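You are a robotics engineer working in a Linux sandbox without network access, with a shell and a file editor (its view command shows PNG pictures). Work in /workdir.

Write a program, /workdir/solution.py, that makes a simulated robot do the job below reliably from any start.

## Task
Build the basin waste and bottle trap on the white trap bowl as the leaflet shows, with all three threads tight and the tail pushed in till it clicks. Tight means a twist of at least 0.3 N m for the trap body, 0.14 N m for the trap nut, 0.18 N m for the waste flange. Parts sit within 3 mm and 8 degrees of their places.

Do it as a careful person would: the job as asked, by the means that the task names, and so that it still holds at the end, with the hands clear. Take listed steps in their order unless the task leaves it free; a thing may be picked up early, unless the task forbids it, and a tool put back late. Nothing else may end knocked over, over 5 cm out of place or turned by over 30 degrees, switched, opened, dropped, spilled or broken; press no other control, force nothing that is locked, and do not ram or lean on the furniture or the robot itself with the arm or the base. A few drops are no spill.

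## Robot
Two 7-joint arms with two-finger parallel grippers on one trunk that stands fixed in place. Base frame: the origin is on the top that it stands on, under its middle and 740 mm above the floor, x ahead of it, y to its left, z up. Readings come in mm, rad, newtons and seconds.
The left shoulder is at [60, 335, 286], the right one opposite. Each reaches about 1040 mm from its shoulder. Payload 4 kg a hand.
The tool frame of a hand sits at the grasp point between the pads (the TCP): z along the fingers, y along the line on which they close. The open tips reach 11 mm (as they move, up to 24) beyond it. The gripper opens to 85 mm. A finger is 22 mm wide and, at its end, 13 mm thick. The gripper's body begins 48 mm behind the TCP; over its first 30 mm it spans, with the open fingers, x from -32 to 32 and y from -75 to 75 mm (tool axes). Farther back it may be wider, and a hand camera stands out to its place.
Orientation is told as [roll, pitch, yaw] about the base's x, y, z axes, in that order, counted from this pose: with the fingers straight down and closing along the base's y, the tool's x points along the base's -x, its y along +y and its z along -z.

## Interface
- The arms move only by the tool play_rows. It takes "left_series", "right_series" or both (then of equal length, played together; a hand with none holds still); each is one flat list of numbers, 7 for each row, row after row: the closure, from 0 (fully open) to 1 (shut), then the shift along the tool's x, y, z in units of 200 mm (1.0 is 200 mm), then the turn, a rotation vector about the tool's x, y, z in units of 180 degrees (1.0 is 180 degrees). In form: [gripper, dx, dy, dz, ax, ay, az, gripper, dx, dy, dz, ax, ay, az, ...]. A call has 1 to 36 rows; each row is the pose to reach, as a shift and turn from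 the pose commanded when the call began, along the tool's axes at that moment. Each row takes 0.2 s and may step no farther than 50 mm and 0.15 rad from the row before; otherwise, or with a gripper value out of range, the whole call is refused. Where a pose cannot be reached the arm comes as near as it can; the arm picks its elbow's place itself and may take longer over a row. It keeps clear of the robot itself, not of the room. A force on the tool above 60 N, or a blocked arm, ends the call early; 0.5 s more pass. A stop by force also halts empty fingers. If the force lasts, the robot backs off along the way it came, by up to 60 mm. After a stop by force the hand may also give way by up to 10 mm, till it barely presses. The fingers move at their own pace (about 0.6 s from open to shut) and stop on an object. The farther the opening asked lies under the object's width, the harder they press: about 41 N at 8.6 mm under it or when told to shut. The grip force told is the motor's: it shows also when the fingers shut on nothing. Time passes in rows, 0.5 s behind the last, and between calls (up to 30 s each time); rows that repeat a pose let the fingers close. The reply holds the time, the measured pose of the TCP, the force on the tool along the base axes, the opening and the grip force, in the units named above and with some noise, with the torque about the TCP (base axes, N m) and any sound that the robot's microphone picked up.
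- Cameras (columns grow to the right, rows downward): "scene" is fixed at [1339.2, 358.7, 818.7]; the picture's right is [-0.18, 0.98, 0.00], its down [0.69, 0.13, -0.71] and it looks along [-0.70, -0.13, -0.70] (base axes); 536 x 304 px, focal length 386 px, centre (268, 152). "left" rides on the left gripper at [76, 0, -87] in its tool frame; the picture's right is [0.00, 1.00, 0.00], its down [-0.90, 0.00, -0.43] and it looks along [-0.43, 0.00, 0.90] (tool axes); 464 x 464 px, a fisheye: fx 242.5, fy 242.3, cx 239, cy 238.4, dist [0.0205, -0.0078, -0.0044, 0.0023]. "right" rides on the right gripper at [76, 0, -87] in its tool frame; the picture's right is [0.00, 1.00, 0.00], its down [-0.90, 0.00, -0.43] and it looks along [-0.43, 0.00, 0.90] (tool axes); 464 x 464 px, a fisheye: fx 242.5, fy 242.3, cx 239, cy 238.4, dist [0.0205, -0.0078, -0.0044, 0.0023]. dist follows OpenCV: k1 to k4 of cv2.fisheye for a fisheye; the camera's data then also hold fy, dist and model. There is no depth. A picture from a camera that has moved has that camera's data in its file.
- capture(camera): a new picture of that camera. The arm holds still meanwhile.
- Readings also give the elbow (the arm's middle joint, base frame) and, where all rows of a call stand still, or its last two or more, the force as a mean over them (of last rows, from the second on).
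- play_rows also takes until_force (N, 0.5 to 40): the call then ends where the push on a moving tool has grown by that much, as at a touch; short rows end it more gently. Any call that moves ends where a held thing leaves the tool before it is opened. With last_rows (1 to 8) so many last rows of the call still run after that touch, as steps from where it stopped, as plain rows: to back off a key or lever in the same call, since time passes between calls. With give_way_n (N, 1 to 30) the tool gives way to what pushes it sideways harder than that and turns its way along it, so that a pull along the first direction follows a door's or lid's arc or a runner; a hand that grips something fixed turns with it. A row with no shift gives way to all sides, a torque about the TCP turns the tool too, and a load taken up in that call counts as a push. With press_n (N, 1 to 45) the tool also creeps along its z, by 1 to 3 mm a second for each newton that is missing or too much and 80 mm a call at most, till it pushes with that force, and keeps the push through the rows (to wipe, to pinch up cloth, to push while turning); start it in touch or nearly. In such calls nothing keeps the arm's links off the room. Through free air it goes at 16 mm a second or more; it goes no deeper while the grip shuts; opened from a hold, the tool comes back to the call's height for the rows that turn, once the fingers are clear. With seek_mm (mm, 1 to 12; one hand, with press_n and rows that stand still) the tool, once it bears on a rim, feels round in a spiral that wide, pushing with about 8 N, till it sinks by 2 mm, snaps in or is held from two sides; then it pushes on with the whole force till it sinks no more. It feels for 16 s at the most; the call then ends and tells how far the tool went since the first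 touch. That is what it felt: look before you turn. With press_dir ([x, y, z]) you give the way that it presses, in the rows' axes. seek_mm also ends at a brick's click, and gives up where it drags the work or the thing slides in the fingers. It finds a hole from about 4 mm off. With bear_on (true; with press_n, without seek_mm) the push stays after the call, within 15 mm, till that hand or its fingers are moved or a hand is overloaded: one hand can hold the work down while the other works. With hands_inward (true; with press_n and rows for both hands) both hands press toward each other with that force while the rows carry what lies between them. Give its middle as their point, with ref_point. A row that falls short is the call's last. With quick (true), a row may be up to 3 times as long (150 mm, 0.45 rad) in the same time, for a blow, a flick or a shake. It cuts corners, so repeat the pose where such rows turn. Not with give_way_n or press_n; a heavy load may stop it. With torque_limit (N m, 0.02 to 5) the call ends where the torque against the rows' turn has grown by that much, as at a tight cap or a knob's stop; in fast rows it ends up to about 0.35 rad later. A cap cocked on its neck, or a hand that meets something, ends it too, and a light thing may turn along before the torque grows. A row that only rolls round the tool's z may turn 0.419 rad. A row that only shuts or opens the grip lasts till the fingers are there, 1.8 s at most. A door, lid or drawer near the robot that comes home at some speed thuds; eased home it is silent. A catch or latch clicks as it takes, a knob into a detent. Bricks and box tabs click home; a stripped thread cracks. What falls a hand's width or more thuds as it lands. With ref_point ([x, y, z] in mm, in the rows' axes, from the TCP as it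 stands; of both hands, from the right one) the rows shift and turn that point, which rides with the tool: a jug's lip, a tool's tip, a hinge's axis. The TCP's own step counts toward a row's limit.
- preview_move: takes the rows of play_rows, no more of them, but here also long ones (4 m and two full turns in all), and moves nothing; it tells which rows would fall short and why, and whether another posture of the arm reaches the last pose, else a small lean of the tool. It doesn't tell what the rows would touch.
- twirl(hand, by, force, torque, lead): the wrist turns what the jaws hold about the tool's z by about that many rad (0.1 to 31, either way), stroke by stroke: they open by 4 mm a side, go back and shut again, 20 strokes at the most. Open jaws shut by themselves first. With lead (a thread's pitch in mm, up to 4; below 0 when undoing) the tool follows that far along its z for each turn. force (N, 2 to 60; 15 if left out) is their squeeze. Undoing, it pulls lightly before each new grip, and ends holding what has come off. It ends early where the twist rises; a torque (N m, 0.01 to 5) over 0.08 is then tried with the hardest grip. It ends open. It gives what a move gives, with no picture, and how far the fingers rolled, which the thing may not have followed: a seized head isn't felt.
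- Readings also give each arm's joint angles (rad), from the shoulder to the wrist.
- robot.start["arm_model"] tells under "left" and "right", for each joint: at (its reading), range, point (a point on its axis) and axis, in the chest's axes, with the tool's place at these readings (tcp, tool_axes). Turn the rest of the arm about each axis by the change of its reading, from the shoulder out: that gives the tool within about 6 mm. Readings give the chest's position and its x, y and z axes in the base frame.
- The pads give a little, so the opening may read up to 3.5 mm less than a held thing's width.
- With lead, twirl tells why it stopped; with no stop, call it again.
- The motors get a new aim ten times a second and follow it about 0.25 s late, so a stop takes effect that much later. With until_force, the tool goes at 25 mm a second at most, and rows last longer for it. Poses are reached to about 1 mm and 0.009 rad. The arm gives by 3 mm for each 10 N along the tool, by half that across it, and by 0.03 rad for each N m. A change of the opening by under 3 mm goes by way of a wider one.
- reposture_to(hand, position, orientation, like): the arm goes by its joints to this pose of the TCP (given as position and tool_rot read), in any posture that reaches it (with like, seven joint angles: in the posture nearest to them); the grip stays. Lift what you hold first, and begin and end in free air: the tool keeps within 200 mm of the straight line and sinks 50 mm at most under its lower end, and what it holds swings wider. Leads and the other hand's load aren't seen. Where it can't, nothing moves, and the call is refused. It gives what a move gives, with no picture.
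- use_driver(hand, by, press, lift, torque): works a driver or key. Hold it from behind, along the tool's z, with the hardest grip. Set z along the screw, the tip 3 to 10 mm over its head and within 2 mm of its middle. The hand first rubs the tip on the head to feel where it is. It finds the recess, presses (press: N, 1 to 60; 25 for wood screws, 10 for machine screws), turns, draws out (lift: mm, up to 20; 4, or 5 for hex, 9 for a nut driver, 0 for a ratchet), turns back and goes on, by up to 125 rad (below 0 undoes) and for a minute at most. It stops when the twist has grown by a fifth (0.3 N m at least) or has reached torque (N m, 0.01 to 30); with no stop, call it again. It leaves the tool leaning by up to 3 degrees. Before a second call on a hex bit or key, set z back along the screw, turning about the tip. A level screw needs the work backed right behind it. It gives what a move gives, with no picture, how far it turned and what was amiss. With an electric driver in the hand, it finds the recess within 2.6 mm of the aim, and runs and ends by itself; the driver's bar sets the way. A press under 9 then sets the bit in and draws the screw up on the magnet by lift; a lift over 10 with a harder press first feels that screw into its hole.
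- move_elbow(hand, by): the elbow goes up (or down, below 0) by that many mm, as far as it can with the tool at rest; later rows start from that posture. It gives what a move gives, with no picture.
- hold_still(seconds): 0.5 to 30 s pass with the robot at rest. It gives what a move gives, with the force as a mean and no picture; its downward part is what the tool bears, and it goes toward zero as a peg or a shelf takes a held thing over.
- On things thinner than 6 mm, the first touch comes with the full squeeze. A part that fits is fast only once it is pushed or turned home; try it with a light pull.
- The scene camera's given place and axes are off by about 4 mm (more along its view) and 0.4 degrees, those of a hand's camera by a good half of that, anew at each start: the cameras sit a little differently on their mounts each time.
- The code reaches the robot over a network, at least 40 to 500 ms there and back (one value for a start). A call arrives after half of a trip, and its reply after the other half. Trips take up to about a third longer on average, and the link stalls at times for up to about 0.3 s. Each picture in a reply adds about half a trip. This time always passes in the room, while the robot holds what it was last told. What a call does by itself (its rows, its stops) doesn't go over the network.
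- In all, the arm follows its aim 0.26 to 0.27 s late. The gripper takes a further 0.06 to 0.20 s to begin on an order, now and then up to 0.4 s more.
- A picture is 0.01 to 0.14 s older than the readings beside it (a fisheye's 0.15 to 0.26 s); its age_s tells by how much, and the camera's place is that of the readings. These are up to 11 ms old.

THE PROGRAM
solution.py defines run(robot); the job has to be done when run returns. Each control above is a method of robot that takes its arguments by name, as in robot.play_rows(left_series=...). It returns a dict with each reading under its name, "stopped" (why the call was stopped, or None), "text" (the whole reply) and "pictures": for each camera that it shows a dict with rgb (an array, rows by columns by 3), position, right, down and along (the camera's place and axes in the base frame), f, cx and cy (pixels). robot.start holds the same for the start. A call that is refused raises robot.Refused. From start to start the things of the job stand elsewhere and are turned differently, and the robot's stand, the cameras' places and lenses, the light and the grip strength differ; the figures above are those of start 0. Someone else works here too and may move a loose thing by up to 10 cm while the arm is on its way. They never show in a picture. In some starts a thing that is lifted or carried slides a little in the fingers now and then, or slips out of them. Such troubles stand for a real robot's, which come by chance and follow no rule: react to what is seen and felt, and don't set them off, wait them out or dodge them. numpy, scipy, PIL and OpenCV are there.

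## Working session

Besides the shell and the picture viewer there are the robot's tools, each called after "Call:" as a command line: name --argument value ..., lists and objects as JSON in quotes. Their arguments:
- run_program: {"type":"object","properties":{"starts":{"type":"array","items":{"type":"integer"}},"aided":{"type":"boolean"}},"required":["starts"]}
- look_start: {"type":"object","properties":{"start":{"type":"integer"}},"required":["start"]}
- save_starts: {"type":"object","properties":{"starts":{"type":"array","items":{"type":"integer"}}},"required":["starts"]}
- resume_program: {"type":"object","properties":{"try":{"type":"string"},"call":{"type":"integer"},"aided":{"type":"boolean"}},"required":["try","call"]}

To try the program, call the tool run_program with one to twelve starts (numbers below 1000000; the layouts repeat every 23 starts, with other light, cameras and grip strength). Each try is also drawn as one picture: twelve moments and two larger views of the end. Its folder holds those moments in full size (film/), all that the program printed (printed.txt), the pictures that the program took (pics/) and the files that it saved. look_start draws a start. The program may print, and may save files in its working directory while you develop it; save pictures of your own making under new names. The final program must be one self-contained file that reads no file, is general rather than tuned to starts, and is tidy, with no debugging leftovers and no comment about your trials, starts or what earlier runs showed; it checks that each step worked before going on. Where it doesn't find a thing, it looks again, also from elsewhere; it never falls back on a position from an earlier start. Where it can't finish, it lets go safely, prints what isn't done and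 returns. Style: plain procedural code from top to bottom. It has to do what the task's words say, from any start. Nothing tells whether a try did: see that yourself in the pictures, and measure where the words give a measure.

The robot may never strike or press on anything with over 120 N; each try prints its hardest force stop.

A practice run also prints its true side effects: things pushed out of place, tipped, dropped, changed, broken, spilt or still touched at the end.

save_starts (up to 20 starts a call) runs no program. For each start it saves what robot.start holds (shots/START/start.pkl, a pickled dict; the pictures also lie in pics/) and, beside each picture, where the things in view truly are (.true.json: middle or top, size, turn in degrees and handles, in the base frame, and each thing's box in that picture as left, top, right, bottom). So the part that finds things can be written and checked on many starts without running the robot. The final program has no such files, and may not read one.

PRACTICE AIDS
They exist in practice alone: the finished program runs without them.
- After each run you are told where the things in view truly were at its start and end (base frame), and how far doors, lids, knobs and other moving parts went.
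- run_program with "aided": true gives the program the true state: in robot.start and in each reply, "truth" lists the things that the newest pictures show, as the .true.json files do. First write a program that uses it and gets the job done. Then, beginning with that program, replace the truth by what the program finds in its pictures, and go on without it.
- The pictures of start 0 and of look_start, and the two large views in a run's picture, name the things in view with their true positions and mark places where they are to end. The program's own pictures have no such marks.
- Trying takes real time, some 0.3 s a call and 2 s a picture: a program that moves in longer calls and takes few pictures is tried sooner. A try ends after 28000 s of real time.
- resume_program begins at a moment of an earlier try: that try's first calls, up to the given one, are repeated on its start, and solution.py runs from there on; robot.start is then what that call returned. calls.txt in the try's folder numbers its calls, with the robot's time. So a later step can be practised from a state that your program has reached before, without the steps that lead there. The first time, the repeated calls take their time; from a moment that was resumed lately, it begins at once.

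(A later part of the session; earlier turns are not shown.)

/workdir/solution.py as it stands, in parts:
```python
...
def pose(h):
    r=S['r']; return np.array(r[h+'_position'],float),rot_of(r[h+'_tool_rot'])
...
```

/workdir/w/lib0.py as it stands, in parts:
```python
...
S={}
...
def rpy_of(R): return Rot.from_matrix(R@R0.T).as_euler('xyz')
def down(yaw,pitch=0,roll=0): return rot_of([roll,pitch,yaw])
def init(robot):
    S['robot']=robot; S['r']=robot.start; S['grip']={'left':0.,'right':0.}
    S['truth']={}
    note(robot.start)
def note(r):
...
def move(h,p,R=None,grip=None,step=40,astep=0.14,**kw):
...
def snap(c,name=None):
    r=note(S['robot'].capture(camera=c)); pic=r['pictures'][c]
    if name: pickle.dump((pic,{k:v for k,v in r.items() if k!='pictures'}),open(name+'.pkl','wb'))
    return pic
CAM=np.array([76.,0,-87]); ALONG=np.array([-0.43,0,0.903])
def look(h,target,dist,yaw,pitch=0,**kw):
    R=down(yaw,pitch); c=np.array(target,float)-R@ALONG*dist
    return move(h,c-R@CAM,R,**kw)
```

Call:
run_program --starts '[0]' --aided true

```text
start 0: the program crashed; ended at 5 s after 3 calls; force stops 0; side effects: none; picture: runs/004_start0/film.png
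truly, at the start (base frame, mm): trap bowl middle [863.0, 496.0, 30.0], turned 124.0 degrees; bowl seal middle [520.0, 216.0, 26.0], turned 45.0 degrees; dip tube middle [408.0, 316.0, 69.0], turned 45.0 degrees; compression washer middle [528.0, 160.0, 13.0], turned -110.0 degrees; basin gasket middle [639.0, 335.0, 27.0], turned 45.0 degrees; hair basket middle [726.0, 603.0, 21.0], turned -99.0 degrees; waste cover middle [500.0, 404.0, 27.0], turned 94.0 degrees; trap body middle [685.0, 270.0, 39.0], turned 60.0 degrees; trap nut middle [437.0, 251.0, 25.0], turned -125.0 degrees; waste tail middle [576.0, 484.0, 64.0], turned 45.0 degrees; waste flange middle [675.0, 511.0, 9.0], turned -138.0 degrees; trap leaflet middle [452.0, 630.0, 133.0], turned 42.0 degrees; trap kit board middle [550.0, 356.0, 16.0], turned 45.0 degrees
truly, at the end (base frame, mm): trap bowl middle [863.0, 496.0, 30.0], turned 124.0 degrees; bowl seal middle [520.0, 216.0, 26.0], turned 45.0 degrees; dip tube middle [408.0, 316.0, 69.0], turned 45.0 degrees; compression washer middle [528.0, 160.0, 13.0], turned -110.0 degrees; basin gasket middle [639.0, 335.0, 27.0], turned 45.0 degrees; hair basket middle [726.0, 603.0, 21.0], turned -99.0 degrees; waste cover middle [500.0, 404.0, 27.0], turned 94.0 degrees; trap body middle [685.0, 270.0, 39.0], turned 60.0 degrees; trap nut middle [437.0, 251.0, 25.0], turned -125.0 degrees; waste tail middle [576.0, 484.0, 64.0], turned 45.0 degrees; waste flange middle [675.0, 511.0, 9.0], turned -138.0 degrees; trap leaflet middle [452.0, 630.0, 133.0], turned 42.0 degrees; trap kit board middle [550.0, 356.0, 16.0], turned 45.0 degrees
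me_s: 3.0
left_position: [544.7, 424.8, 327.7]
left_tool_rot: [0.0, 0.0, 0.939]
left_force: [-0.1, -0.3, -0.8]
left_wrist_torque: [-0.01, -0.03, 0.03]
left_width: 85.2
left_finger_force: 0.1
left_joint angles: [0.443, 1.03, 1.944, 1.244, -1.119, 2.051, -3.061]
left_elbow: [395.9, 189.0, 497.8]
left hand out of reach, approached as far as the arm can: row 8 (row 8: joint 6, 7 at its end (1 is at the shoulder); short by 17.0 mm and 0.105 rad)
right_position: [499.2, -335.2, 244.2]
right_tool_rot: [0.0, 0.0, 0.002]
right_force: [0.4, -0.2, -0.2]
right_wrist_torque: [0.02, 0.05, 0.02]
right_width: 84.9
right_finger_force: 0.1
right_joint angles: [0.728, 0.557, 1.171, 1.641, -0.529, 1.302, -2.606]
right_elbow: [235.3, -184.1, 639.2]
left joints allow a turn about the tool's z of: [6.283, 0.0]
chest position: [-0.1, -0.1, 285.7]
chest axes: [[1.0, -0.0001, 0.0], [0.0001, 1.0, 0.0], [0.0, 0.0, 1.0]] []
time_s: 4.2
left_position: [543.0, 426.9, 326.9]
left_tool_rot: [0.0, -0.011, 0.956]
left_force: [-0.1, -0.2, 0.0]
left_wrist_torque: [0.01, -0.02, 0.01]
left_width: 85.2
left_finger_force: 0.1
left_joint angles: [0.45, 1.031, 1.953, 1.264, -1.115, 2.039, -3.067]
left_elbow: [394.8, 183.9, 498.3]
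left hand out of reach, approached as far as the arm can: row 1 (row 1: joint 6, 7 at its end (1 is at the shoulder); short by 10.0 mm and 0.122 rad)
right_position: [499.2, -335.2, 244.1]
right_tool_rot: [0.0, 0.0, 0.002]
right_force: [-0.1, 0.4, 0.1]
right_wrist_torque: [-0.02, 0.01, 0.0]
right_width: 84.9
right_finger_force: 0.0
right_joint angles: [0.728, 0.557, 1.171, 1.641, -0.529, 1.302, -2.606]
right_elbow: [235.3, -184.1, 639.2]
left joints allow a turn about the tool's z of: [6.283, 0.0]
chest position: [-0.1, -0.1, 285.7]
chest axes: [[1.0, 0.0, 0.0], [0.0, 1.0, 0.0], [0.0, 0.0, 1.0]]
Traceback (most recent call last):
  File "solution.py", line 50, in run
    r=look('left',tg,d+40,y+np.pi/2,-0.35); print(r['text'])
  File "solution.py", line 40, in look
    return move(h,c-R@CAM,R,**kw)
  File "solution.py", line 24, in move
    p0,Ra=pose(h)
          ~~~~^^^
  File "solution.py", line 22, in pose
    r=S['r']; return np.array(r[h+'_position'],float),rot_of(r[h+'_tool_rot'])
                              ~^^^^^^^^^^^^^^^
KeyError: 'left_position'
```

```bash
cd /workdir; ls runs/004_start0 runs/004_start0/*/; head -c 1200 runs/004_start0/printed.txt; echo; sed -n 2p runs/004_start0/printed.txt; cat runs/004_start0/calls.txt | cut -c1-200
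```

```text
runs/004_start0:
calls.txt
film
film.png
leaf0.pkl
pics
printed.txt
solution.py

runs/004_start0/film/:
00_0s.png
01_0s.png
02_0s.png
03_0s.png
04_0s.png
05_0s.png
06_5s.png
07_5s.png
08_5s.png
09_5s.png
10_5s.png
11_5s.png

runs/004_start0/pics/:
000_left.json
000_left.png
000_right.json
000_right.png
000_scene.json
000_scene.png
003_left.json
003_left.png
[{'name': 'trap bowl', 'centre': [863.0, 496.0, 30.0], 'size': [55.0, 55.0, 60.0], 'yaw': 124.0, 'tilt': 0, 'foot_top_z': [0.0, 60.0]}, {'name': 'bowl seal', 'centre': [520.0, 216.0, 26.0], 'size': [55.0, 55.0, 4.0], 'yaw': 45.0, 'tilt': 0, 'foot_top_z': [24.0, 28.0]}, {'name': 'dip tube', 'centre': [408.0, 316.0, 69.0], 'size': [28.0, 28.0, 90.0], 'yaw': 45.0, 'tilt': 0, 'foot_top_z': [24.0, 114.0]}, {'name': 'compression washer', 'centre': [528.0, 160.0, 13.0], 'size': [38.0, 38.0, 9.0], 'yaw': -110.0, 'tilt': 31, 'foot_top_z': [-4.0, 31.0]}, {'name': 'basin gasket', 'centre': [639.0, 335.0, 27.0], 'size': [53.0, 53.0, 5.0], 'yaw': 45.0, 'tilt': 0, 'foot_top_z': [24.0, 29.0]}, {'name': 'hair basket', 'centre': [726.0, 603.0, 21.0], 'size': [30.0, 30.0, 42.0], 'yaw': -99.0, 'tilt': 0, 'foot_top_z': [0.0, 42.0]}, {'name': 'waste cover', 'centre': [500.0, 404.0, 27.0], 'size': [46.0, 46.0, 26.0], 'yaw': 94.0, 'tilt': 0, 'foot_top_z': [14.0, 40.0]}, {'name': 'trap body', 'centre': [685.0, 270.0, 39.0], 'size': [78.0, 56.0, 78.0], 'yaw': 60.0, 'tilt': 0, 'foot_top_z': [0.0, 78.0]}, {'name': 'trap nut', 'centre': [437.0, 251.0, 25.0], 'size': [52.0, 52.0, 21.0], 'yaw': -125.0, 'tilt': 
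['Refused', 'start']
1 3.0 s play_rows
2 4.2 s play_rows
3 4.5 s capture
```

```bash
cd /workdir; cat > w/kin.py <<'E'
def fk(h,q,jac=False):
    m=S['model'][h]; R=np.eye(3); t=np.zeros(3); ax=[];pt=[]
    for a,p,d in zip(np.array(m['axis']),np.array(m['point']),np.array(q)-m['at']):
        a=a/np.linalg.norm(a)
        ax.append(R@a); pt.append(R@p+t+S['chest'])
        Q=Rot.from_rotvec(a*d).as_matrix(); t=R@(p-Q@p)+t; R=R@Q
    p=R@m['tcp']+t+S['chest']; Rt=R@np.array(m['tool_axes']).T
    if not jac: return p,Rt
    ax=np.array(ax);pt=np.array(pt)
    return p,Rt,np.vstack([np.cross(ax,p-pt).T/300,ax.T]),pt
def ik(h,p,R,q0,ref=None,n=60):
    q=np.array(q0,float); rg=np.array(S['model'][h]['range'])
    for i in range(n):
        a,B,J,pt=fk(h,q,True)
        e=np.r_[(p-a)/300,Rot.from_matrix(R@B.T).as_rotvec()]
        if np.linalg.norm(e)>0.4: e*=0.4/np.linalg.norm(e)
        Ji=J.T@np.linalg.inv(J@J.T+1e-3*np.eye(6)); dq=Ji@e
        if ref is not None and i<n-10: dq+=(np.eye(7)-Ji@J)@((ref-q)*np.array([1,1,1,1,1,1,0]))*0.3
        q=np.clip(q+dq,rg[:,0]+.03,rg[:,1]-.03)
    a,B=fk(h,q)
    return q,np.linalg.norm(p-a)+300*np.linalg.norm(Rot.from_matrix(R@B.T).as_rotvec())
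E
cat > w/t1.py <<'E'
exec(open('w/lib0.py').read()); exec(open('w/kin.py').read())
np.set_printoptions(precision=2,suppress=True,linewidth=200)
for s in range(23):
    d=pickle.load(open(f'shots/{s}/start.pkl','rb'))
    print(s,d['left_joint angles'],d['right_joint angles'], d['left_tool_rot'])
d=pickle.load(open('shots/0/start.pkl','rb'))
S['model']=d['arm_model'];S['chest']=np.array(d['chest position'])
p,R=fk('left',[0.443, 1.03, 1.944, 1.244, -1.119, 2.051, -3.061]);print(p,rpy_of(R))
for P in [(863,496,50),(870,527,200),(804,672,50),(804,672,200),(880,480,230),(690,254,50),(330,300,10),(540,120,10),(325,156,20)]:
    for h,q0 in (('left',[0,0.5,0,1.4,0,1.2,0]),('right',[-0.9,0.9,0,0.9,0,1.2,0])):
        q,e=ik(h,np.array(P,float),down(np.pi),q0,np.array(q0)); print(P,h,q,round(e,1))
E
python3 w/t1.py
```

```text
0 [-0.086, 0.166, 0.436, 1.628, -0.072, 1.363, -2.611] [0.728, 0.557, 1.171, 1.641, -0.529, 1.302, -2.606] [0.0, 0.0, 0.0]
1 [-0.077, 0.124, 0.438, 1.604, -0.052, 1.426, -2.621] [-0.562, 0.496, -0.833, 1.593, 0.384, 1.223, 2.8] [0.0, 0.0, 0.0]
2 [-0.305, 0.487, 0.44, 1.325, -0.204, 1.374, -2.402] [-0.733, 0.675, -1.239, 1.588, 0.649, 1.353, 2.555] [0.0, 0.0, 0.0]
3 [-0.332, 0.442, 0.466, 1.384, -0.197, 1.363, -2.342] [0.728, 0.557, 1.171, 1.641, -0.529, 1.302, -2.606] [0.0, 0.0, 0.0]
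4 [-0.241, 0.267, 0.319, 1.609, -0.087, 1.279, -2.567] [-0.733, 0.675, -1.239, 1.588, 0.649, 1.353, 2.555] [0.0, 0.0, 0.0]
5 [0.302, 0.449, 1.005, 1.56, -0.384, 1.346, -2.396] [-0.733, 0.675, -1.239, 1.588, 0.649, 1.353, 2.555] [0.0, -0.002, 0.0]
6 [0.466, 0.133, 0.984, 1.719, -0.113, 1.349, -2.602] [0.435, 0.403, 0.644, 1.632, -0.257, 1.192, -2.875] [0.0, 0.0, 0.0]
7 [-0.115, 0.075, 0.295, 1.642, -0.023, 1.426, -2.73] [-0.464, 0.449, -0.661, 1.597, 0.29, 1.197, 2.885] [0.0, 0.0, 0.0]
8 [0.328, 0.241, 0.923, 1.733, -0.201, 1.267, -2.499] [-0.771, 0.81, -1.449, 1.587, 0.808, 1.471, 2.414] [0.0, 0.0, 0.0]
9 [-0.496, 0.353, 0.236, 1.475, -0.084, 1.325, -2.403] [-0.733, 0.675, -1.239, 1.588, 0.649, 1.353, 2.555] [0.0, 0.0, 0.0]
10 [0.571, 0.209, 1.206, 1.641, -0.197, 1.426, -2.485] [-0.447, 0.442, -0.634, 1.597, 0.276, 1.194, 2.899] [0.002, -0.002, 0.0]
11 [0.201, 0.384, 0.944, 1.395, -0.309, 1.517, -2.417] [-0.649, 0.559, -1.007, 1.59, 0.49, 1.265, 2.702] [0.0, 0.0, 0.0]
12 [-0.04, 0.351, 0.513, 1.534, -0.176, 1.304, -2.567] [0.728, 0.557, 1.171, 1.641, -0.529, 1.302, -2.606] [0.0, 0.0, 0.0]
13 [-0.414, 0.421, 0.328, 1.422, -0.136, 1.321, -2.393] [-0.733, 0.675, -1.239, 1.588, 0.649, 1.353, 2.555] [0.0, 0.0, 0.0]
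14 [0.401, 0.229, 1.025, 1.676, -0.201, 1.349, -2.485] [0.714, 0.464, 1.145, 1.478, -0.422, 1.468, -2.709] [0.0, 0.0, 0.0]
15 [-0.288, 0.29, 0.497, 1.381, -0.136, 1.504, -2.365] [0.728, 0.557, 1.171, 1.641, -0.529, 1.302, -2.606] [0.0, 0.0, 0.0]
16 [-0.243, 0.293, 0.475, 1.475, -0.134, 1.405, -2.421] [-0.447, 0.442, -0.634, 1.597, 0.276, 1.194, 2.899] [0.0, 0.0, 0.0]
17 [0.719, 0.133, 1.141, 1.71, -0.124, 1.375, -2.7] [-0.635, 0.545, -0.974, 1.592, 0.468, 1.255, 2.721] [0.0, -0.002, 0.0]
18 [-0.3, 0.124, 0.38, 1.55, -0.045, 1.477, -2.459] [-0.766, 0.967, -1.655, 1.587, 0.965, 1.63, 2.276] [0.0, 0.0, 0.0]
19 [0.086, 0.396, 0.724, 1.576, -0.271, 1.272, -2.463] [-0.66, 0.539, -1.033, 1.538, 0.471, 1.332, 2.719] [0.0, 0.0, 0.0]
20 [-0.237, 0.293, 0.464, 1.449, -0.131, 1.431, -2.44] [-0.447, 0.442, -0.634, 1.597, 0.276, 1.194, 2.899] [0.0, 0.0, 0.0]
21 [0.278, 0.267, 0.815, 1.754, -0.206, 1.21, -2.548] [0.745, 0.579, 1.218, 1.642, -0.559, 1.321, -2.576] [0.0, 0.0, 0.0]
22 [-0.265, 0.152, 0.424, 1.588, -0.063, 1.415, -2.445] [-0.756, 0.735, -1.337, 1.587, 0.723, 1.403, 2.491] [0.0, 0.0, 0.0]
[544.86 424.86 327.71] [0.   0.   0.94]
(863, 496, 50) left [-0.24  1.86  0.11  0.06 -0.12  2.01  0.11] 648.1
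(863, 496, 50) right [ 0.67  2.17  0.15  0.06 -0.15  2.01 -1.05] 1251.3
(870, 527, 200) left [-0.27  1.76  0.11  0.06 -0.13  2.01  0.12] 661.2
(870, 527, 200) right [ 0.77  2.17  0.1   0.06 -0.07  2.01 -0.91] 1322.2
(804, 672, 50) left [-0.46  1.86  0.11  0.06 -0.13  2.01  0.33] 644.7
(804, 672, 50) right [ 0.65  2.17  0.26  0.06 -0.15  2.01 -1.19] 1382.6
(804, 672, 200) left [-0.47  1.73  0.11  0.06 -0.13  2.01  0.32] 621.4
(804, 672, 200) right [ 0.85  2.17  0.14  0.06 -0.08  2.01 -1.11] 1391.2
(880, 480, 230) left [-0.22  1.75  0.11  0.06 -0.13  2.01  0.06] 664.3
(880, 480, 230) right [ 0.74  2.13  0.09  0.06 -0.08  2.01 -0.88] 1276.8
(690, 254, 50) left [ 0.11  1.02 -0.01  1.05  0.01  1.08 -0.12] 0.0
(690, 254, 50) right [ 0.72  1.94  0.07  0.06 -0.08  2.01 -0.81] 751.8
(330, 300, 10) left [ 0.1   0.6  -0.    2.43  0.02  0.11 -0.13] 0.0
(330, 300, 10) right [ 1.08  1.22 -0.27  0.74  0.27  1.21 -1.27] 0.0
(540, 120, 10) left [ 0.35  0.87 -0.09  1.57  0.11  0.71 -0.5 ] 0.0
(540, 120, 10) right [ 0.65  1.15 -0.27  0.92  0.27  1.1  -0.89] 0.0
(325, 156, 20) left [ 0.51  0.6  -0.09  2.28  0.19  0.26 -0.77] 0.0
(325, 156, 20) right [ 0.82  0.96 -0.46  1.44  0.49  0.87 -1.43] 0.0
```

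```bash
cd /workdir; python3 - <<'E'
s=open('w/lib0.py').read()
s=s.replace("    S['truth']={}\n","    S['truth']={}; S['model']=robot.start.get('arm_model') or pickle.loads(MODEL); S['chest']=np.array([-.2,.3,285.8])\n")
s=s.replace("    S['r']=r\n    t=r","    S['r']={**S['r'],**r}\n    t=r")
s+=open('w/kin.py').read()
s+='''
REF={'left':np.array([0,0.6,0,1.4,0,1.1,0]),'right':np.array([0.7,0.9,0,1.0,0,0.6,0])}
def repost(h,p,R,q0=None):
    best=None
    for j7 in (0,-1.5,1.5):
        qs=REF[h].copy() if q0 is None else np.array(q0); qs[6]=j7
        q,e=ik(h,np.array(p,float),R,qs,REF[h])
        if best is None or e<best[1]-1: best=(q,e)
    print('repost',h,np.round(p),np.round(best[0],2),round(best[1],1))
    return note(S['robot'].reposture_to(hand=h,position=[float(x) for x in p],orientation=[float(x) for x in rpy_of(R)],like=[float(x) for x in best[0]]))
def campose(target,dist,yaw,pitch=0):
    R=down(yaw,pitch); c=np.array(target,float)-R@ALONG*dist
    return c-R@CAM,R
def brief(r):
    return ' | '.join(l for l in r['text'].split('\\n') if not l.startswith(('chest','right_elbow','left_elbow')))
'''
import pickle
d=pickle.load(open('shots/0/start.pkl','rb'))
s+='MODEL=%r\n'%pickle.dumps(d['arm_model'])
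open('w/lib1.py','w').write(s)
E
cat w/lib1.py > solution.py; cat >> solution.py <<'E'
def run(robot):
    init(robot)
    T=S['truth']; L=T['trap leaflet']; c=np.array(L['centre']); y=np.radians(L['yaw'])
    u=np.array([np.cos(y),np.sin(y),0]); n=np.array([np.sin(y),-np.cos(y),0])
    r=move('left',[520,380,330])
    r=repost('left',[560,400,330],down(y+np.pi/2)); print(brief(r))
    i=0
    for a,b,d in [(0,0,260),(-130,50,150),(0,50,150),(130,50,150),(130,-30,160),(0,-30,160),(-130,-30,160)]:
        tg=c+u*a+np.array([0,0,b])-n*b*0.6
        r=look('left',tg,d+40,y+np.pi/2,-0.25); print(brief(r))
        snap('left','leaf%d'%i); i+=1
    print(S['r']['text'])
E
```

```text
(no output)
```

Call:
run_program --starts '[0]' --aided true

```text
start 0: the program ran to its end; ended at 34 s after 16 calls; force stops 0; side effects: none; picture: runs/005_start0/film.png
truly, at the start (base frame, mm): trap bowl middle [863.0, 496.0, 30.0], turned 124.0 degrees; bowl seal middle [520.0, 216.0, 26.0], turned 45.0 degrees; dip tube middle [408.0, 316.0, 69.0], turned 45.0 degrees; compression washer middle [528.0, 160.0, 13.0], turned -110.0 degrees; basin gasket middle [639.0, 335.0, 27.0], turned 45.0 degrees; hair basket middle [726.0, 603.0, 21.0], turned -99.0 degrees; waste cover middle [500.0, 404.0, 27.0], turned 94.0 degrees; trap body middle [685.0, 270.0, 39.0], turned 60.0 degrees; trap nut middle [437.0, 251.0, 25.0], turned -125.0 degrees; waste tail middle [576.0, 484.0, 64.0], turned 45.0 degrees; waste flange middle [675.0, 511.0, 9.0], turned -138.0 degrees; trap leaflet middle [452.0, 630.0, 133.0], turned 42.0 degrees; trap kit board middle [550.0, 356.0, 16.0], turned 45.0 degrees
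truly, at the end (base frame, mm): trap bowl middle [863.0, 496.0, 30.0], turned 124.0 degrees; bowl seal middle [520.0, 216.0, 26.0], turned 45.0 degrees; dip tube middle [408.0, 316.0, 69.0], turned 45.0 degrees; compression washer middle [528.0, 160.0, 13.0], turned -110.0 degrees; basin gasket middle [639.0, 335.0, 27.0], turned 45.0 degrees; hair basket middle [726.0, 603.0, 21.0], turned -99.0 degrees; waste cover middle [500.0, 404.0, 27.0], turned 94.0 degrees; trap body middle [685.0, 270.0, 39.0], turned 60.0 degrees; trap nut middle [437.0, 251.0, 25.0], turned -125.0 degrees; waste tail middle [576.0, 484.0, 64.0], turned 45.0 degrees; waste flange middle [675.0, 511.0, 9.0], turned -138.0 degrees; trap leaflet middle [452.0, 630.0, 133.0], turned 42.0 degrees; trap kit board middle [550.0, 356.0, 16.0], turned 45.0 degrees
t the tool's z of: [1.92, -5.411]
time_s: 25.7 | left_position: [546.3, 719.1, 264.7] | left_tool_rot: [0.0, -0.249, 2.305] | left_force: [0.2, 0.7, 0.5] | left_wrist_torque: [-0.01, 0.0, -0.02] | left_width: 85.2 | left_finger_force: 0.1 | left_joint angles: [-0.504, 0.853, 0.159, 0.71, 0.129, 1.614, 1.45] | right_position: [499.2, -335.2, 244.1] | right_tool_rot: [0.0, 0.0, 0.002] | right_force: [-0.7, -0.5, -0.2] | right_wrist_torque: [-0.01, 0.02, -0.01] | right_width: 84.9 | right_finger_force: 0.1 | right_joint angles: [0.728, 0.557, 1.171, 1.641, -0.529, 1.302, -2.606] | left joints allow a turn about the tool's z of: [1.745, -4.887]
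time_s: 27.8 | left_position: [582.7, 679.9, 192.1] | left_tool_rot: [0.0, -0.253, 2.306] | left_force: [-0.3, 0.5, -0.6] | left_wrist_torque: [-0.02, 0.02, 0.02] | left_width: 85.2 | left_finger_force: 0.0 | left_joint angles: [-0.419, 0.916, 0.152, 0.817, 0.127, 1.47, 1.335] | right_position: [498.9, -335.1, 244.2] | right_tool_rot: [0.0, 0.0, 0.002] | right_force: [0.7, 0.0, -0.2] | right_wrist_torque: [-0.05, -0.03, 0.01] | right_width: 84.9 | right_finger_force: 0.1 | right_joint angles: [0.728, 0.557, 1.171, 1.641, -0.529, 1.302, -2.606] | left joints allow a turn about the tool's z of: [1.92, -4.887]
time_s: 30.8 | left_position: [485.5, 592.2, 189.5] | left_tool_rot: [-0.002, -0.251, 2.297] | left_force: [-0.3, -1.1, -0.9] | left_wrist_torque: [0.02, -0.03, -0.01] | left_width: 85.2 | left_finger_force: 0.1 | left_joint angles: [-0.321, 0.602, 0.147, 1.445, 0.173, 1.175, 1.216] | right_position: [499.0, -334.9, 244.3] | right_tool_rot: [0.0, 0.0, 0.002] | right_force: [-0.5, 0.0, -0.3] | right_wrist_torque: [0.03, 0.02, 0.0] | right_width: 84.9 | right_finger_force: 0.0 | right_joint angles: [0.728, 0.557, 1.171, 1.641, -0.529, 1.302, -2.606] | left joints allow a turn about the tool's z of: [2.443, -5.236]
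time_s: 33.1 | left_position: [390.8, 505.7, 191.6] | left_tool_rot: [-0.005, -0.25, 2.306] | left_force: [0.7, 0.1, 0.1] | left_wrist_torque: [0.0, 0.0, -0.02] | left_width: 85.2 | left_finger_force: 0.0 | left_joint angles: [-0.201, 0.356, 0.134, 1.861, 0.215, 1.035, 1.047] | right_position: [499.0, -335.0, 244.2] | right_tool_rot: [0.0, 0.0, 0.002] | right_force: [0.0, 0.5, 0.2] | right_wrist_torque: [0.0, 0.0, 0.05] | right_width: 84.9 | right_finger_force: 0.1 | right_joint angles: [0.728, 0.557, 1.171, 1.641, -0.529, 1.302, -2.606] | left joints allow a turn about the tool's z of: [2.967, -5.585]
taken
```

```bash
cd /workdir; cat > w/rect.py <<'E'
import pickle,sys,numpy as np,cv2
from PIL import Image
def proj(pic,P):
    P=np.asarray(P,float)-pic['position']
    x=P@pic['right'];y=P@pic['down'];z=P@pic['along']
    if 'dist' not in pic: return np.stack([pic['cx']+pic['f']*x/z,pic['cy']+pic['f']*y/z],-1)
    r=np.hypot(x,y)+1e-9;th=np.arctan2(r,z);k=pic['dist'];t2=th*th
    d=th*(1+t2*(k[0]+t2*(k[1]+t2*(k[2]+t2*k[3]))))/r
    return np.stack([pic['cx']+pic['f']*x*d,pic['cy']+pic['fy']*y*d],-1)
def undist(pic,f=600,W=1000,H=760):
    u,v=np.meshgrid(np.arange(W)-W/2,np.arange(H)-H/2)
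    P=pic['position']+u[...,None]*pic['right']+v[...,None]*pic['down']+f*pic['along']
    m=proj(pic,P).astype(np.float32)
    return cv2.remap(pic['rgb'],m[...,0],m[...,1],cv2.INTER_CUBIC)
E
python3 - <<'E'
exec(open('/workdir/w/rect.py').read())
for i in range(7):
    pic,r=pickle.load(open(f'/workdir/runs/005_start0/leaf{i}.pkl','rb'))
    Image.fromarray(undist(pic,560,1000,760)).save(f'/workdir/w/leaf{i}.png')
E
```

```text
(no output)
```

View /workdir/w/leaf0.png

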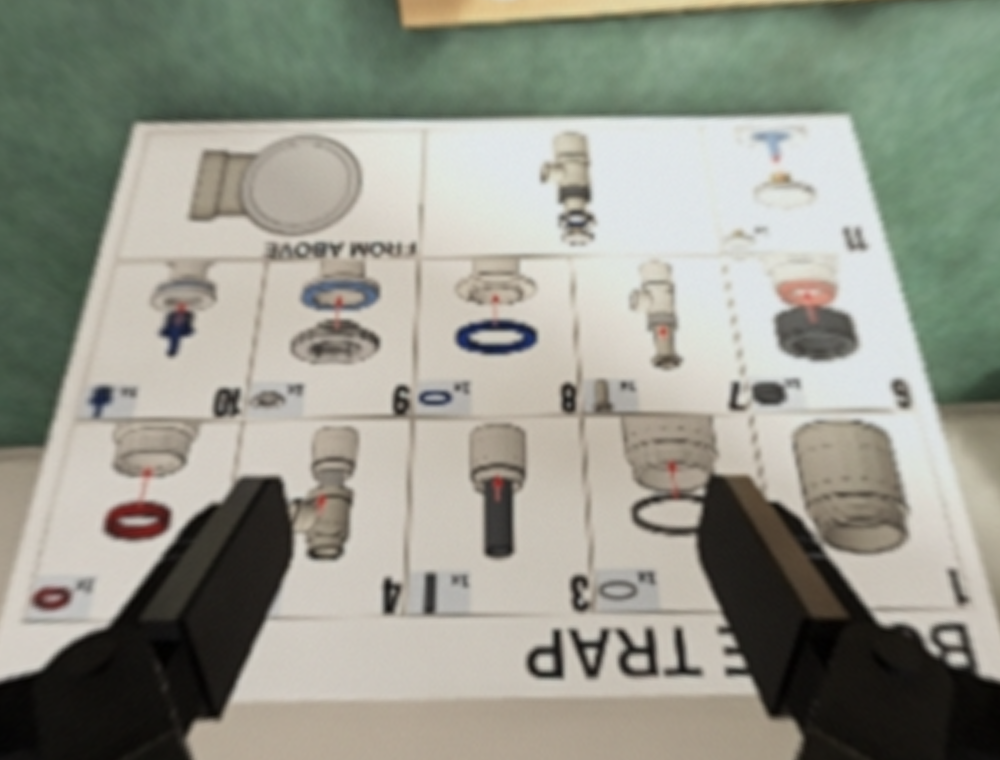

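```bash
cd /workdir; python3 - <<'E'
exec(open('/workdir/w/rect.py').read())
ims=[]
for i in range(1,7):
    pic,r=pickle.load(open(f'/workdir/runs/005_start0/leaf{i}.pkl','rb'))
    ims.append(undist(pic,520,660,560)[:440][::-1,::-1])
Image.fromarray(np.vstack([np.hstack(ims[0:2]),np.hstack(ims[2:4]),np.hstack(ims[4:6])])).save('w/a.png')
E
```

```text
(no output)
```

View /workdir/w/a.png

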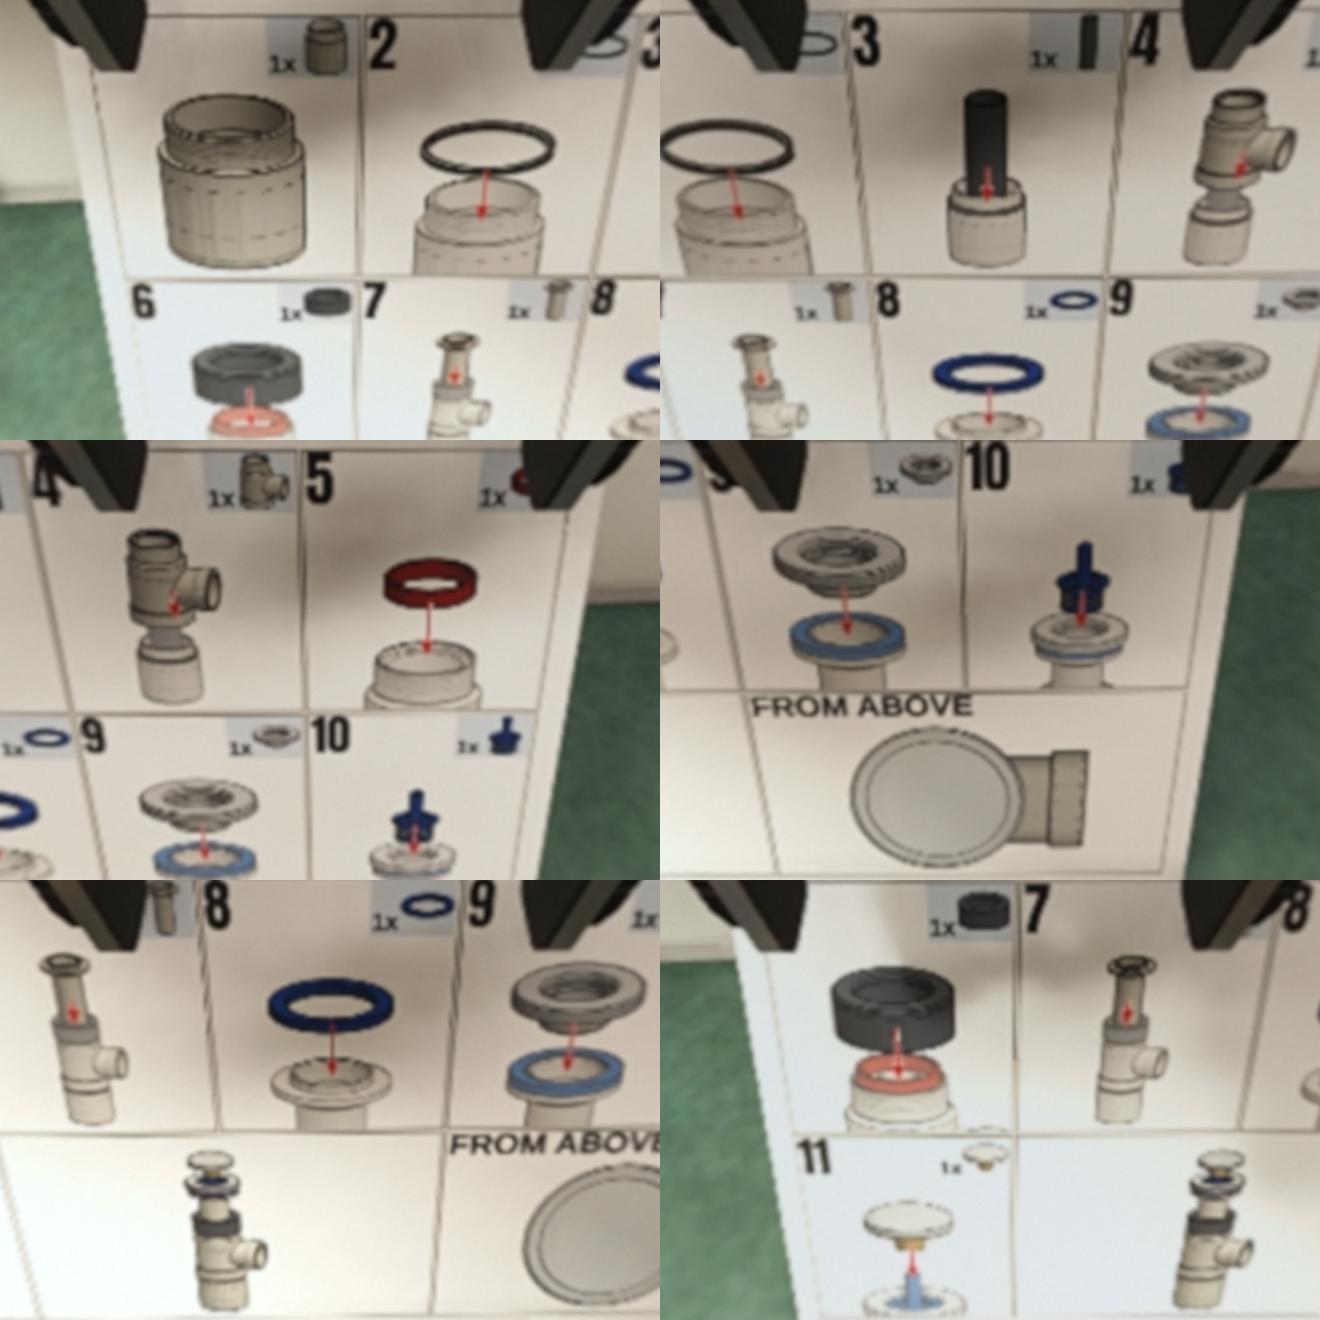

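```bash
cd /workdir; cat w/lib1.py > solution.py; cat >> solution.py <<'E'
def run(robot):
    init(robot)
    T=dict(S['truth'])
    r=move('left',[520,380,330])
    r=repost('left',[560,350,300],down(np.pi))
    for n in ['trap nut','dip tube','bowl seal','compression washer','trap body','basin gasket','waste cover','waste tail','waste flange','hair basket','trap bowl']:
        t=T[n]; c=np.array(t['centre']); top=t['foot_top_z'][1]
        for k,(yaw,pitch,dist) in enumerate([(np.pi*1.25,0.35,150),(np.pi*0.75,-0.45,175)]):
            if n in('trap bowl','hair basket'): 
                yaw,pitch=(np.pi*1.1,0.55) if k==0 else (np.pi*0.75,-0.2)
                if k==1 and n=='trap bowl': yaw,pitch,dist=np.pi*1.1,1.1,190
            p,R=campose([c[0],c[1],top-5 if k==0 else c[2]],dist+(30 if n in('dip tube','waste tail','trap body') and k else 0),yaw,pitch)
            q=pose('left')[0]
            move('left',[q[0],q[1],max(q[2],170)]); move('left',[p[0],p[1],max(p[2],170)],R)
            r=move('left',p,R,until_force=8); print(n,k,r['stopped'],np.round(pose('left')[0]-p))
            snap('left',n.split()[-1]+str(k))
E
```

```text
(no output)
```

Call:
run_program --starts '[0]' --aided true

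```text
start 0: the program ran to its end; ended at 215 s after 90 calls; force stops 0; side effects: none; picture: runs/006_start0/film.png
truly, at the start (base frame, mm): trap bowl middle [863.0, 496.0, 30.0], turned 124.0 degrees; bowl seal middle [520.0, 216.0, 26.0], turned 45.0 degrees; dip tube middle [408.0, 316.0, 69.0], turned 45.0 degrees; compression washer middle [528.0, 160.0, 13.0], turned -110.0 degrees; basin gasket middle [639.0, 335.0, 27.0], turned 45.0 degrees; hair basket middle [726.0, 603.0, 21.0], turned -99.0 degrees; waste cover middle [500.0, 404.0, 27.0], turned 94.0 degrees; trap body middle [685.0, 270.0, 39.0], turned 60.0 degrees; trap nut middle [437.0, 251.0, 25.0], turned -125.0 degrees; waste tail middle [576.0, 484.0, 64.0], turned 45.0 degrees; waste flange middle [675.0, 511.0, 9.0], turned -138.0 degrees; trap leaflet middle [452.0, 630.0, 133.0], turned 42.0 degrees; trap kit board middle [550.0, 356.0, 16.0], turned 45.0 degrees
truly, at the end (base frame, mm): trap bowl middle [863.0, 496.0, 30.0], turned 124.0 degrees; bowl seal middle [520.0, 216.0, 26.0], turned 45.0 degrees; dip tube middle [408.0, 316.0, 69.0], turned 45.0 degrees; compression washer middle [528.0, 160.0, 13.0], turned -110.0 degrees; basin gasket middle [639.0, 335.0, 27.0], turned 45.0 degrees; hair basket middle [726.0, 603.0, 21.0], turned -99.0 degrees; waste cover middle [500.0, 404.0, 27.0], turned 94.0 degrees; trap body middle [685.0, 270.0, 39.0], turned 60.0 degrees; trap nut middle [437.0, 251.0, 25.0], turned -125.0 degrees; waste tail middle [576.0, 484.0, 64.0], turned 45.0 degrees; waste flange middle [675.0, 511.0, 9.0], turned -138.0 degrees; trap kit board middle [550.0, 356.0, 16.0], turned 45.0 degrees; trap leaflet middle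 [452.0, 630.0, 133.0], turned 42.0 degrees
repost left [560 350 300] [-0.03  0.47  0.02  1.27 -0.01  1.41  0.05] 0.0
trap nut 0 None [-0.  0.  0.]
trap nut 1 None [-0.  0. -0.]
dip tube 0 None [-0.  1.  0.]
dip tube 1 None [ 0. -1. -1.]
bowl seal 0 None [ 0. -1.  0.]
bowl seal 1 None [ 1. -0. -0.]
compression washer 0 None [-1.  1.  1.]
compression washer 1 None [ 1. -1. -1.]
trap body 0 None [ 0.  0. -1.]
trap body 1 None [-18.   6.  48.]
basin gasket 0 None [-1.  0.  0.]
basin gasket 1 None [-0.  0.  0.]
waste cover 0 None [-0.  1.  1.]
waste cover 1 None [-0.  1. -1.]
waste tail 0 None [-1. -0. -0.]
waste tail 1 None [-1. -0. -0.]
waste flange 0 None [-0.  0. -1.]
waste flange 1 None [-2. -1.  1.]
hair basket 0 None [1. 0. 0.]
hair basket 1 None [-10.  -0.  68.]
trap bowl 0 None [ 1.  0. -1.]
trap bowl 1 None [-1.  1. -1.]
```

```bash
cd /workdir; cat >> w/rect.py <<'E'
def aim(pic,c,half=50,N=330):
    c=np.array(c,float); a=c-pic['position']; a/=np.linalg.norm(a)
    r=np.cross(a,[0,0,1.]); r/=np.linalg.norm(r); d=np.cross(a,r)
    u,v=np.meshgrid(np.linspace(-half,half,N),np.linspace(-half,half,N))
    m=proj(pic,c+u[...,None]*r+v[...,None]*d).astype(np.float32)
    return cv2.remap(pic['rgb'],m[...,0],m[...,1],cv2.INTER_CUBIC)
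def sheet(ims,n,fn):
    ims=list(ims)
    while len(ims)%n: ims.append(ims[0]*0)
    Image.fromarray(np.vstack([np.hstack(ims[i:i+n]) for i in range(0,len(ims),n)])).save(fn)
E
python3 - <<'E'
exec(open('/workdir/w/rect.py').read())
import json
T={t['name'].split()[-1]:t for t in json.load(open('shots/0/pics/000_scene.true.json'))['things']}
ims=[]
for n in 'bowl seal tube body washer nut tail gasket flange basket cover'.split():
    for k in (0,1):
        pic,r=pickle.load(open(f'runs/006_start0/{n}{k}.pkl','rb'))
        ims.append(aim(pic,T[n]['centre'],55 if n in('tube','body','tail','bowl') else 38))
sheet(ims[:12],4,'w/a.png');sheet(ims[12:],4,'w/b.png')
E
```

```text
(no output)
```

View /workdir/w/a.png

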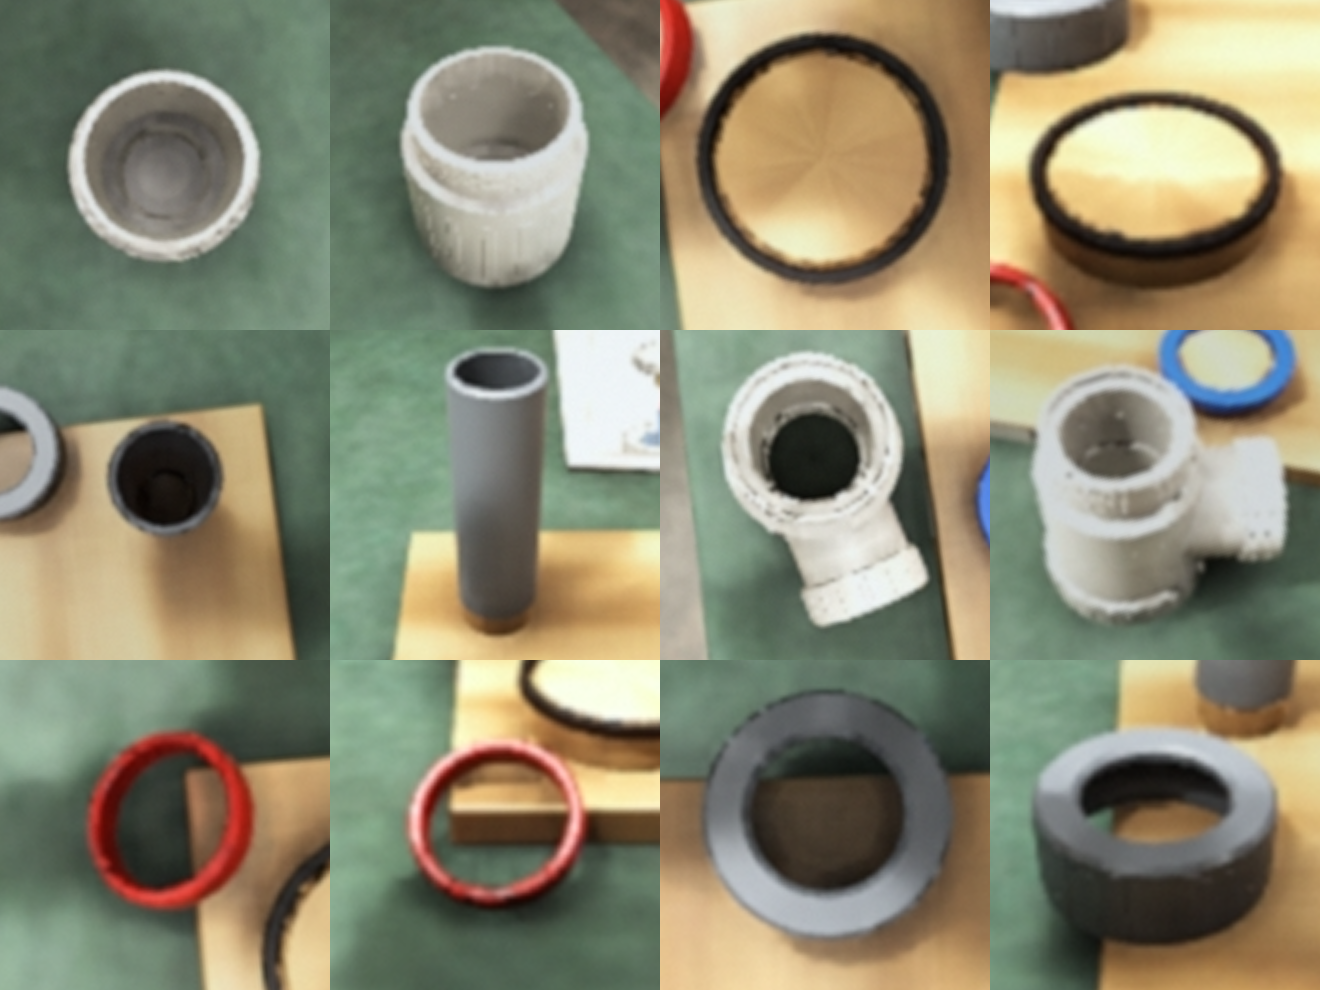

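View /workdir/w/b.png

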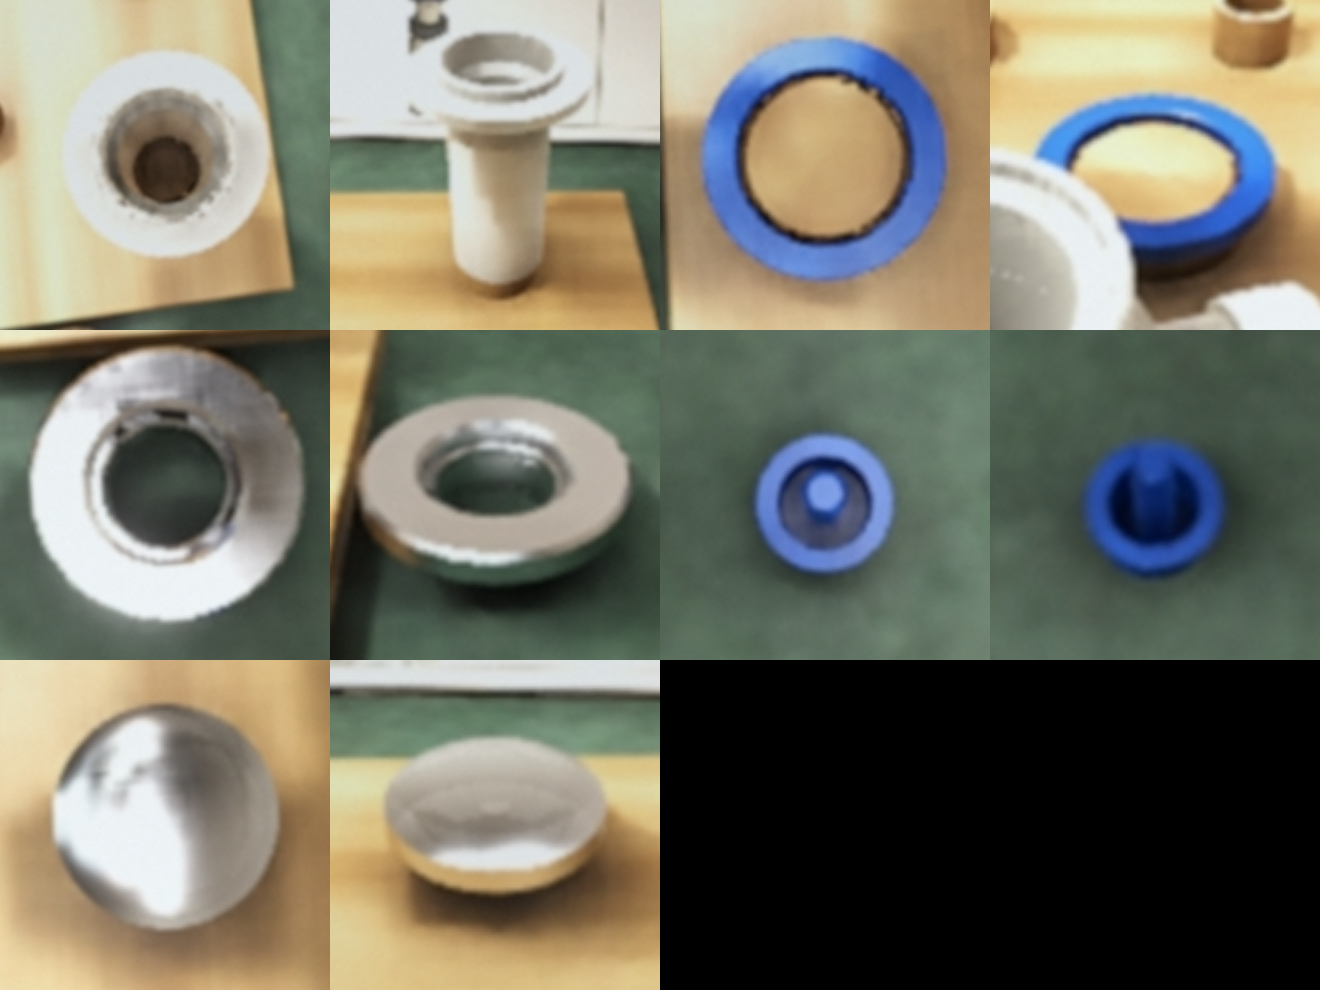

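```bash
cd /workdir; python3 - <<'E'
exec(open('/workdir/w/rect.py').read())
ims=[]
for s in (4,12,16,7):
    d=pickle.load(open(f'shots/{s}/start.pkl','rb'));pic=d['pictures']['scene']
    X,Y=np.meshgrid(np.arange(-100,1150,2.),np.arange(900,-400,-2.))
    m=proj(pic,np.stack([X,Y,0*X],-1)).astype(np.float32)
    im=cv2.remap(pic['rgb'],m[...,0],m[...,1],cv2.INTER_CUBIC)
    for x in range(0,1150,200): cv2.line(im,((x+100)//2,0),((x+100)//2,650),(255,255,0),1); cv2.putText(im,str(x),((x+100)//2,640),0,.4,(255,0,0))
    for y in range(-200,900,200): cv2.line(im,(0,(900-y)//2),(625,(900-y)//2),(255,255,0),1); cv2.putText(im,str(y),(0,(900-y)//2),0,.4,(255,0,0))
    ims.append(im)
sheet(ims,2,'w/a.png')
E
```

```text
(no output)
```

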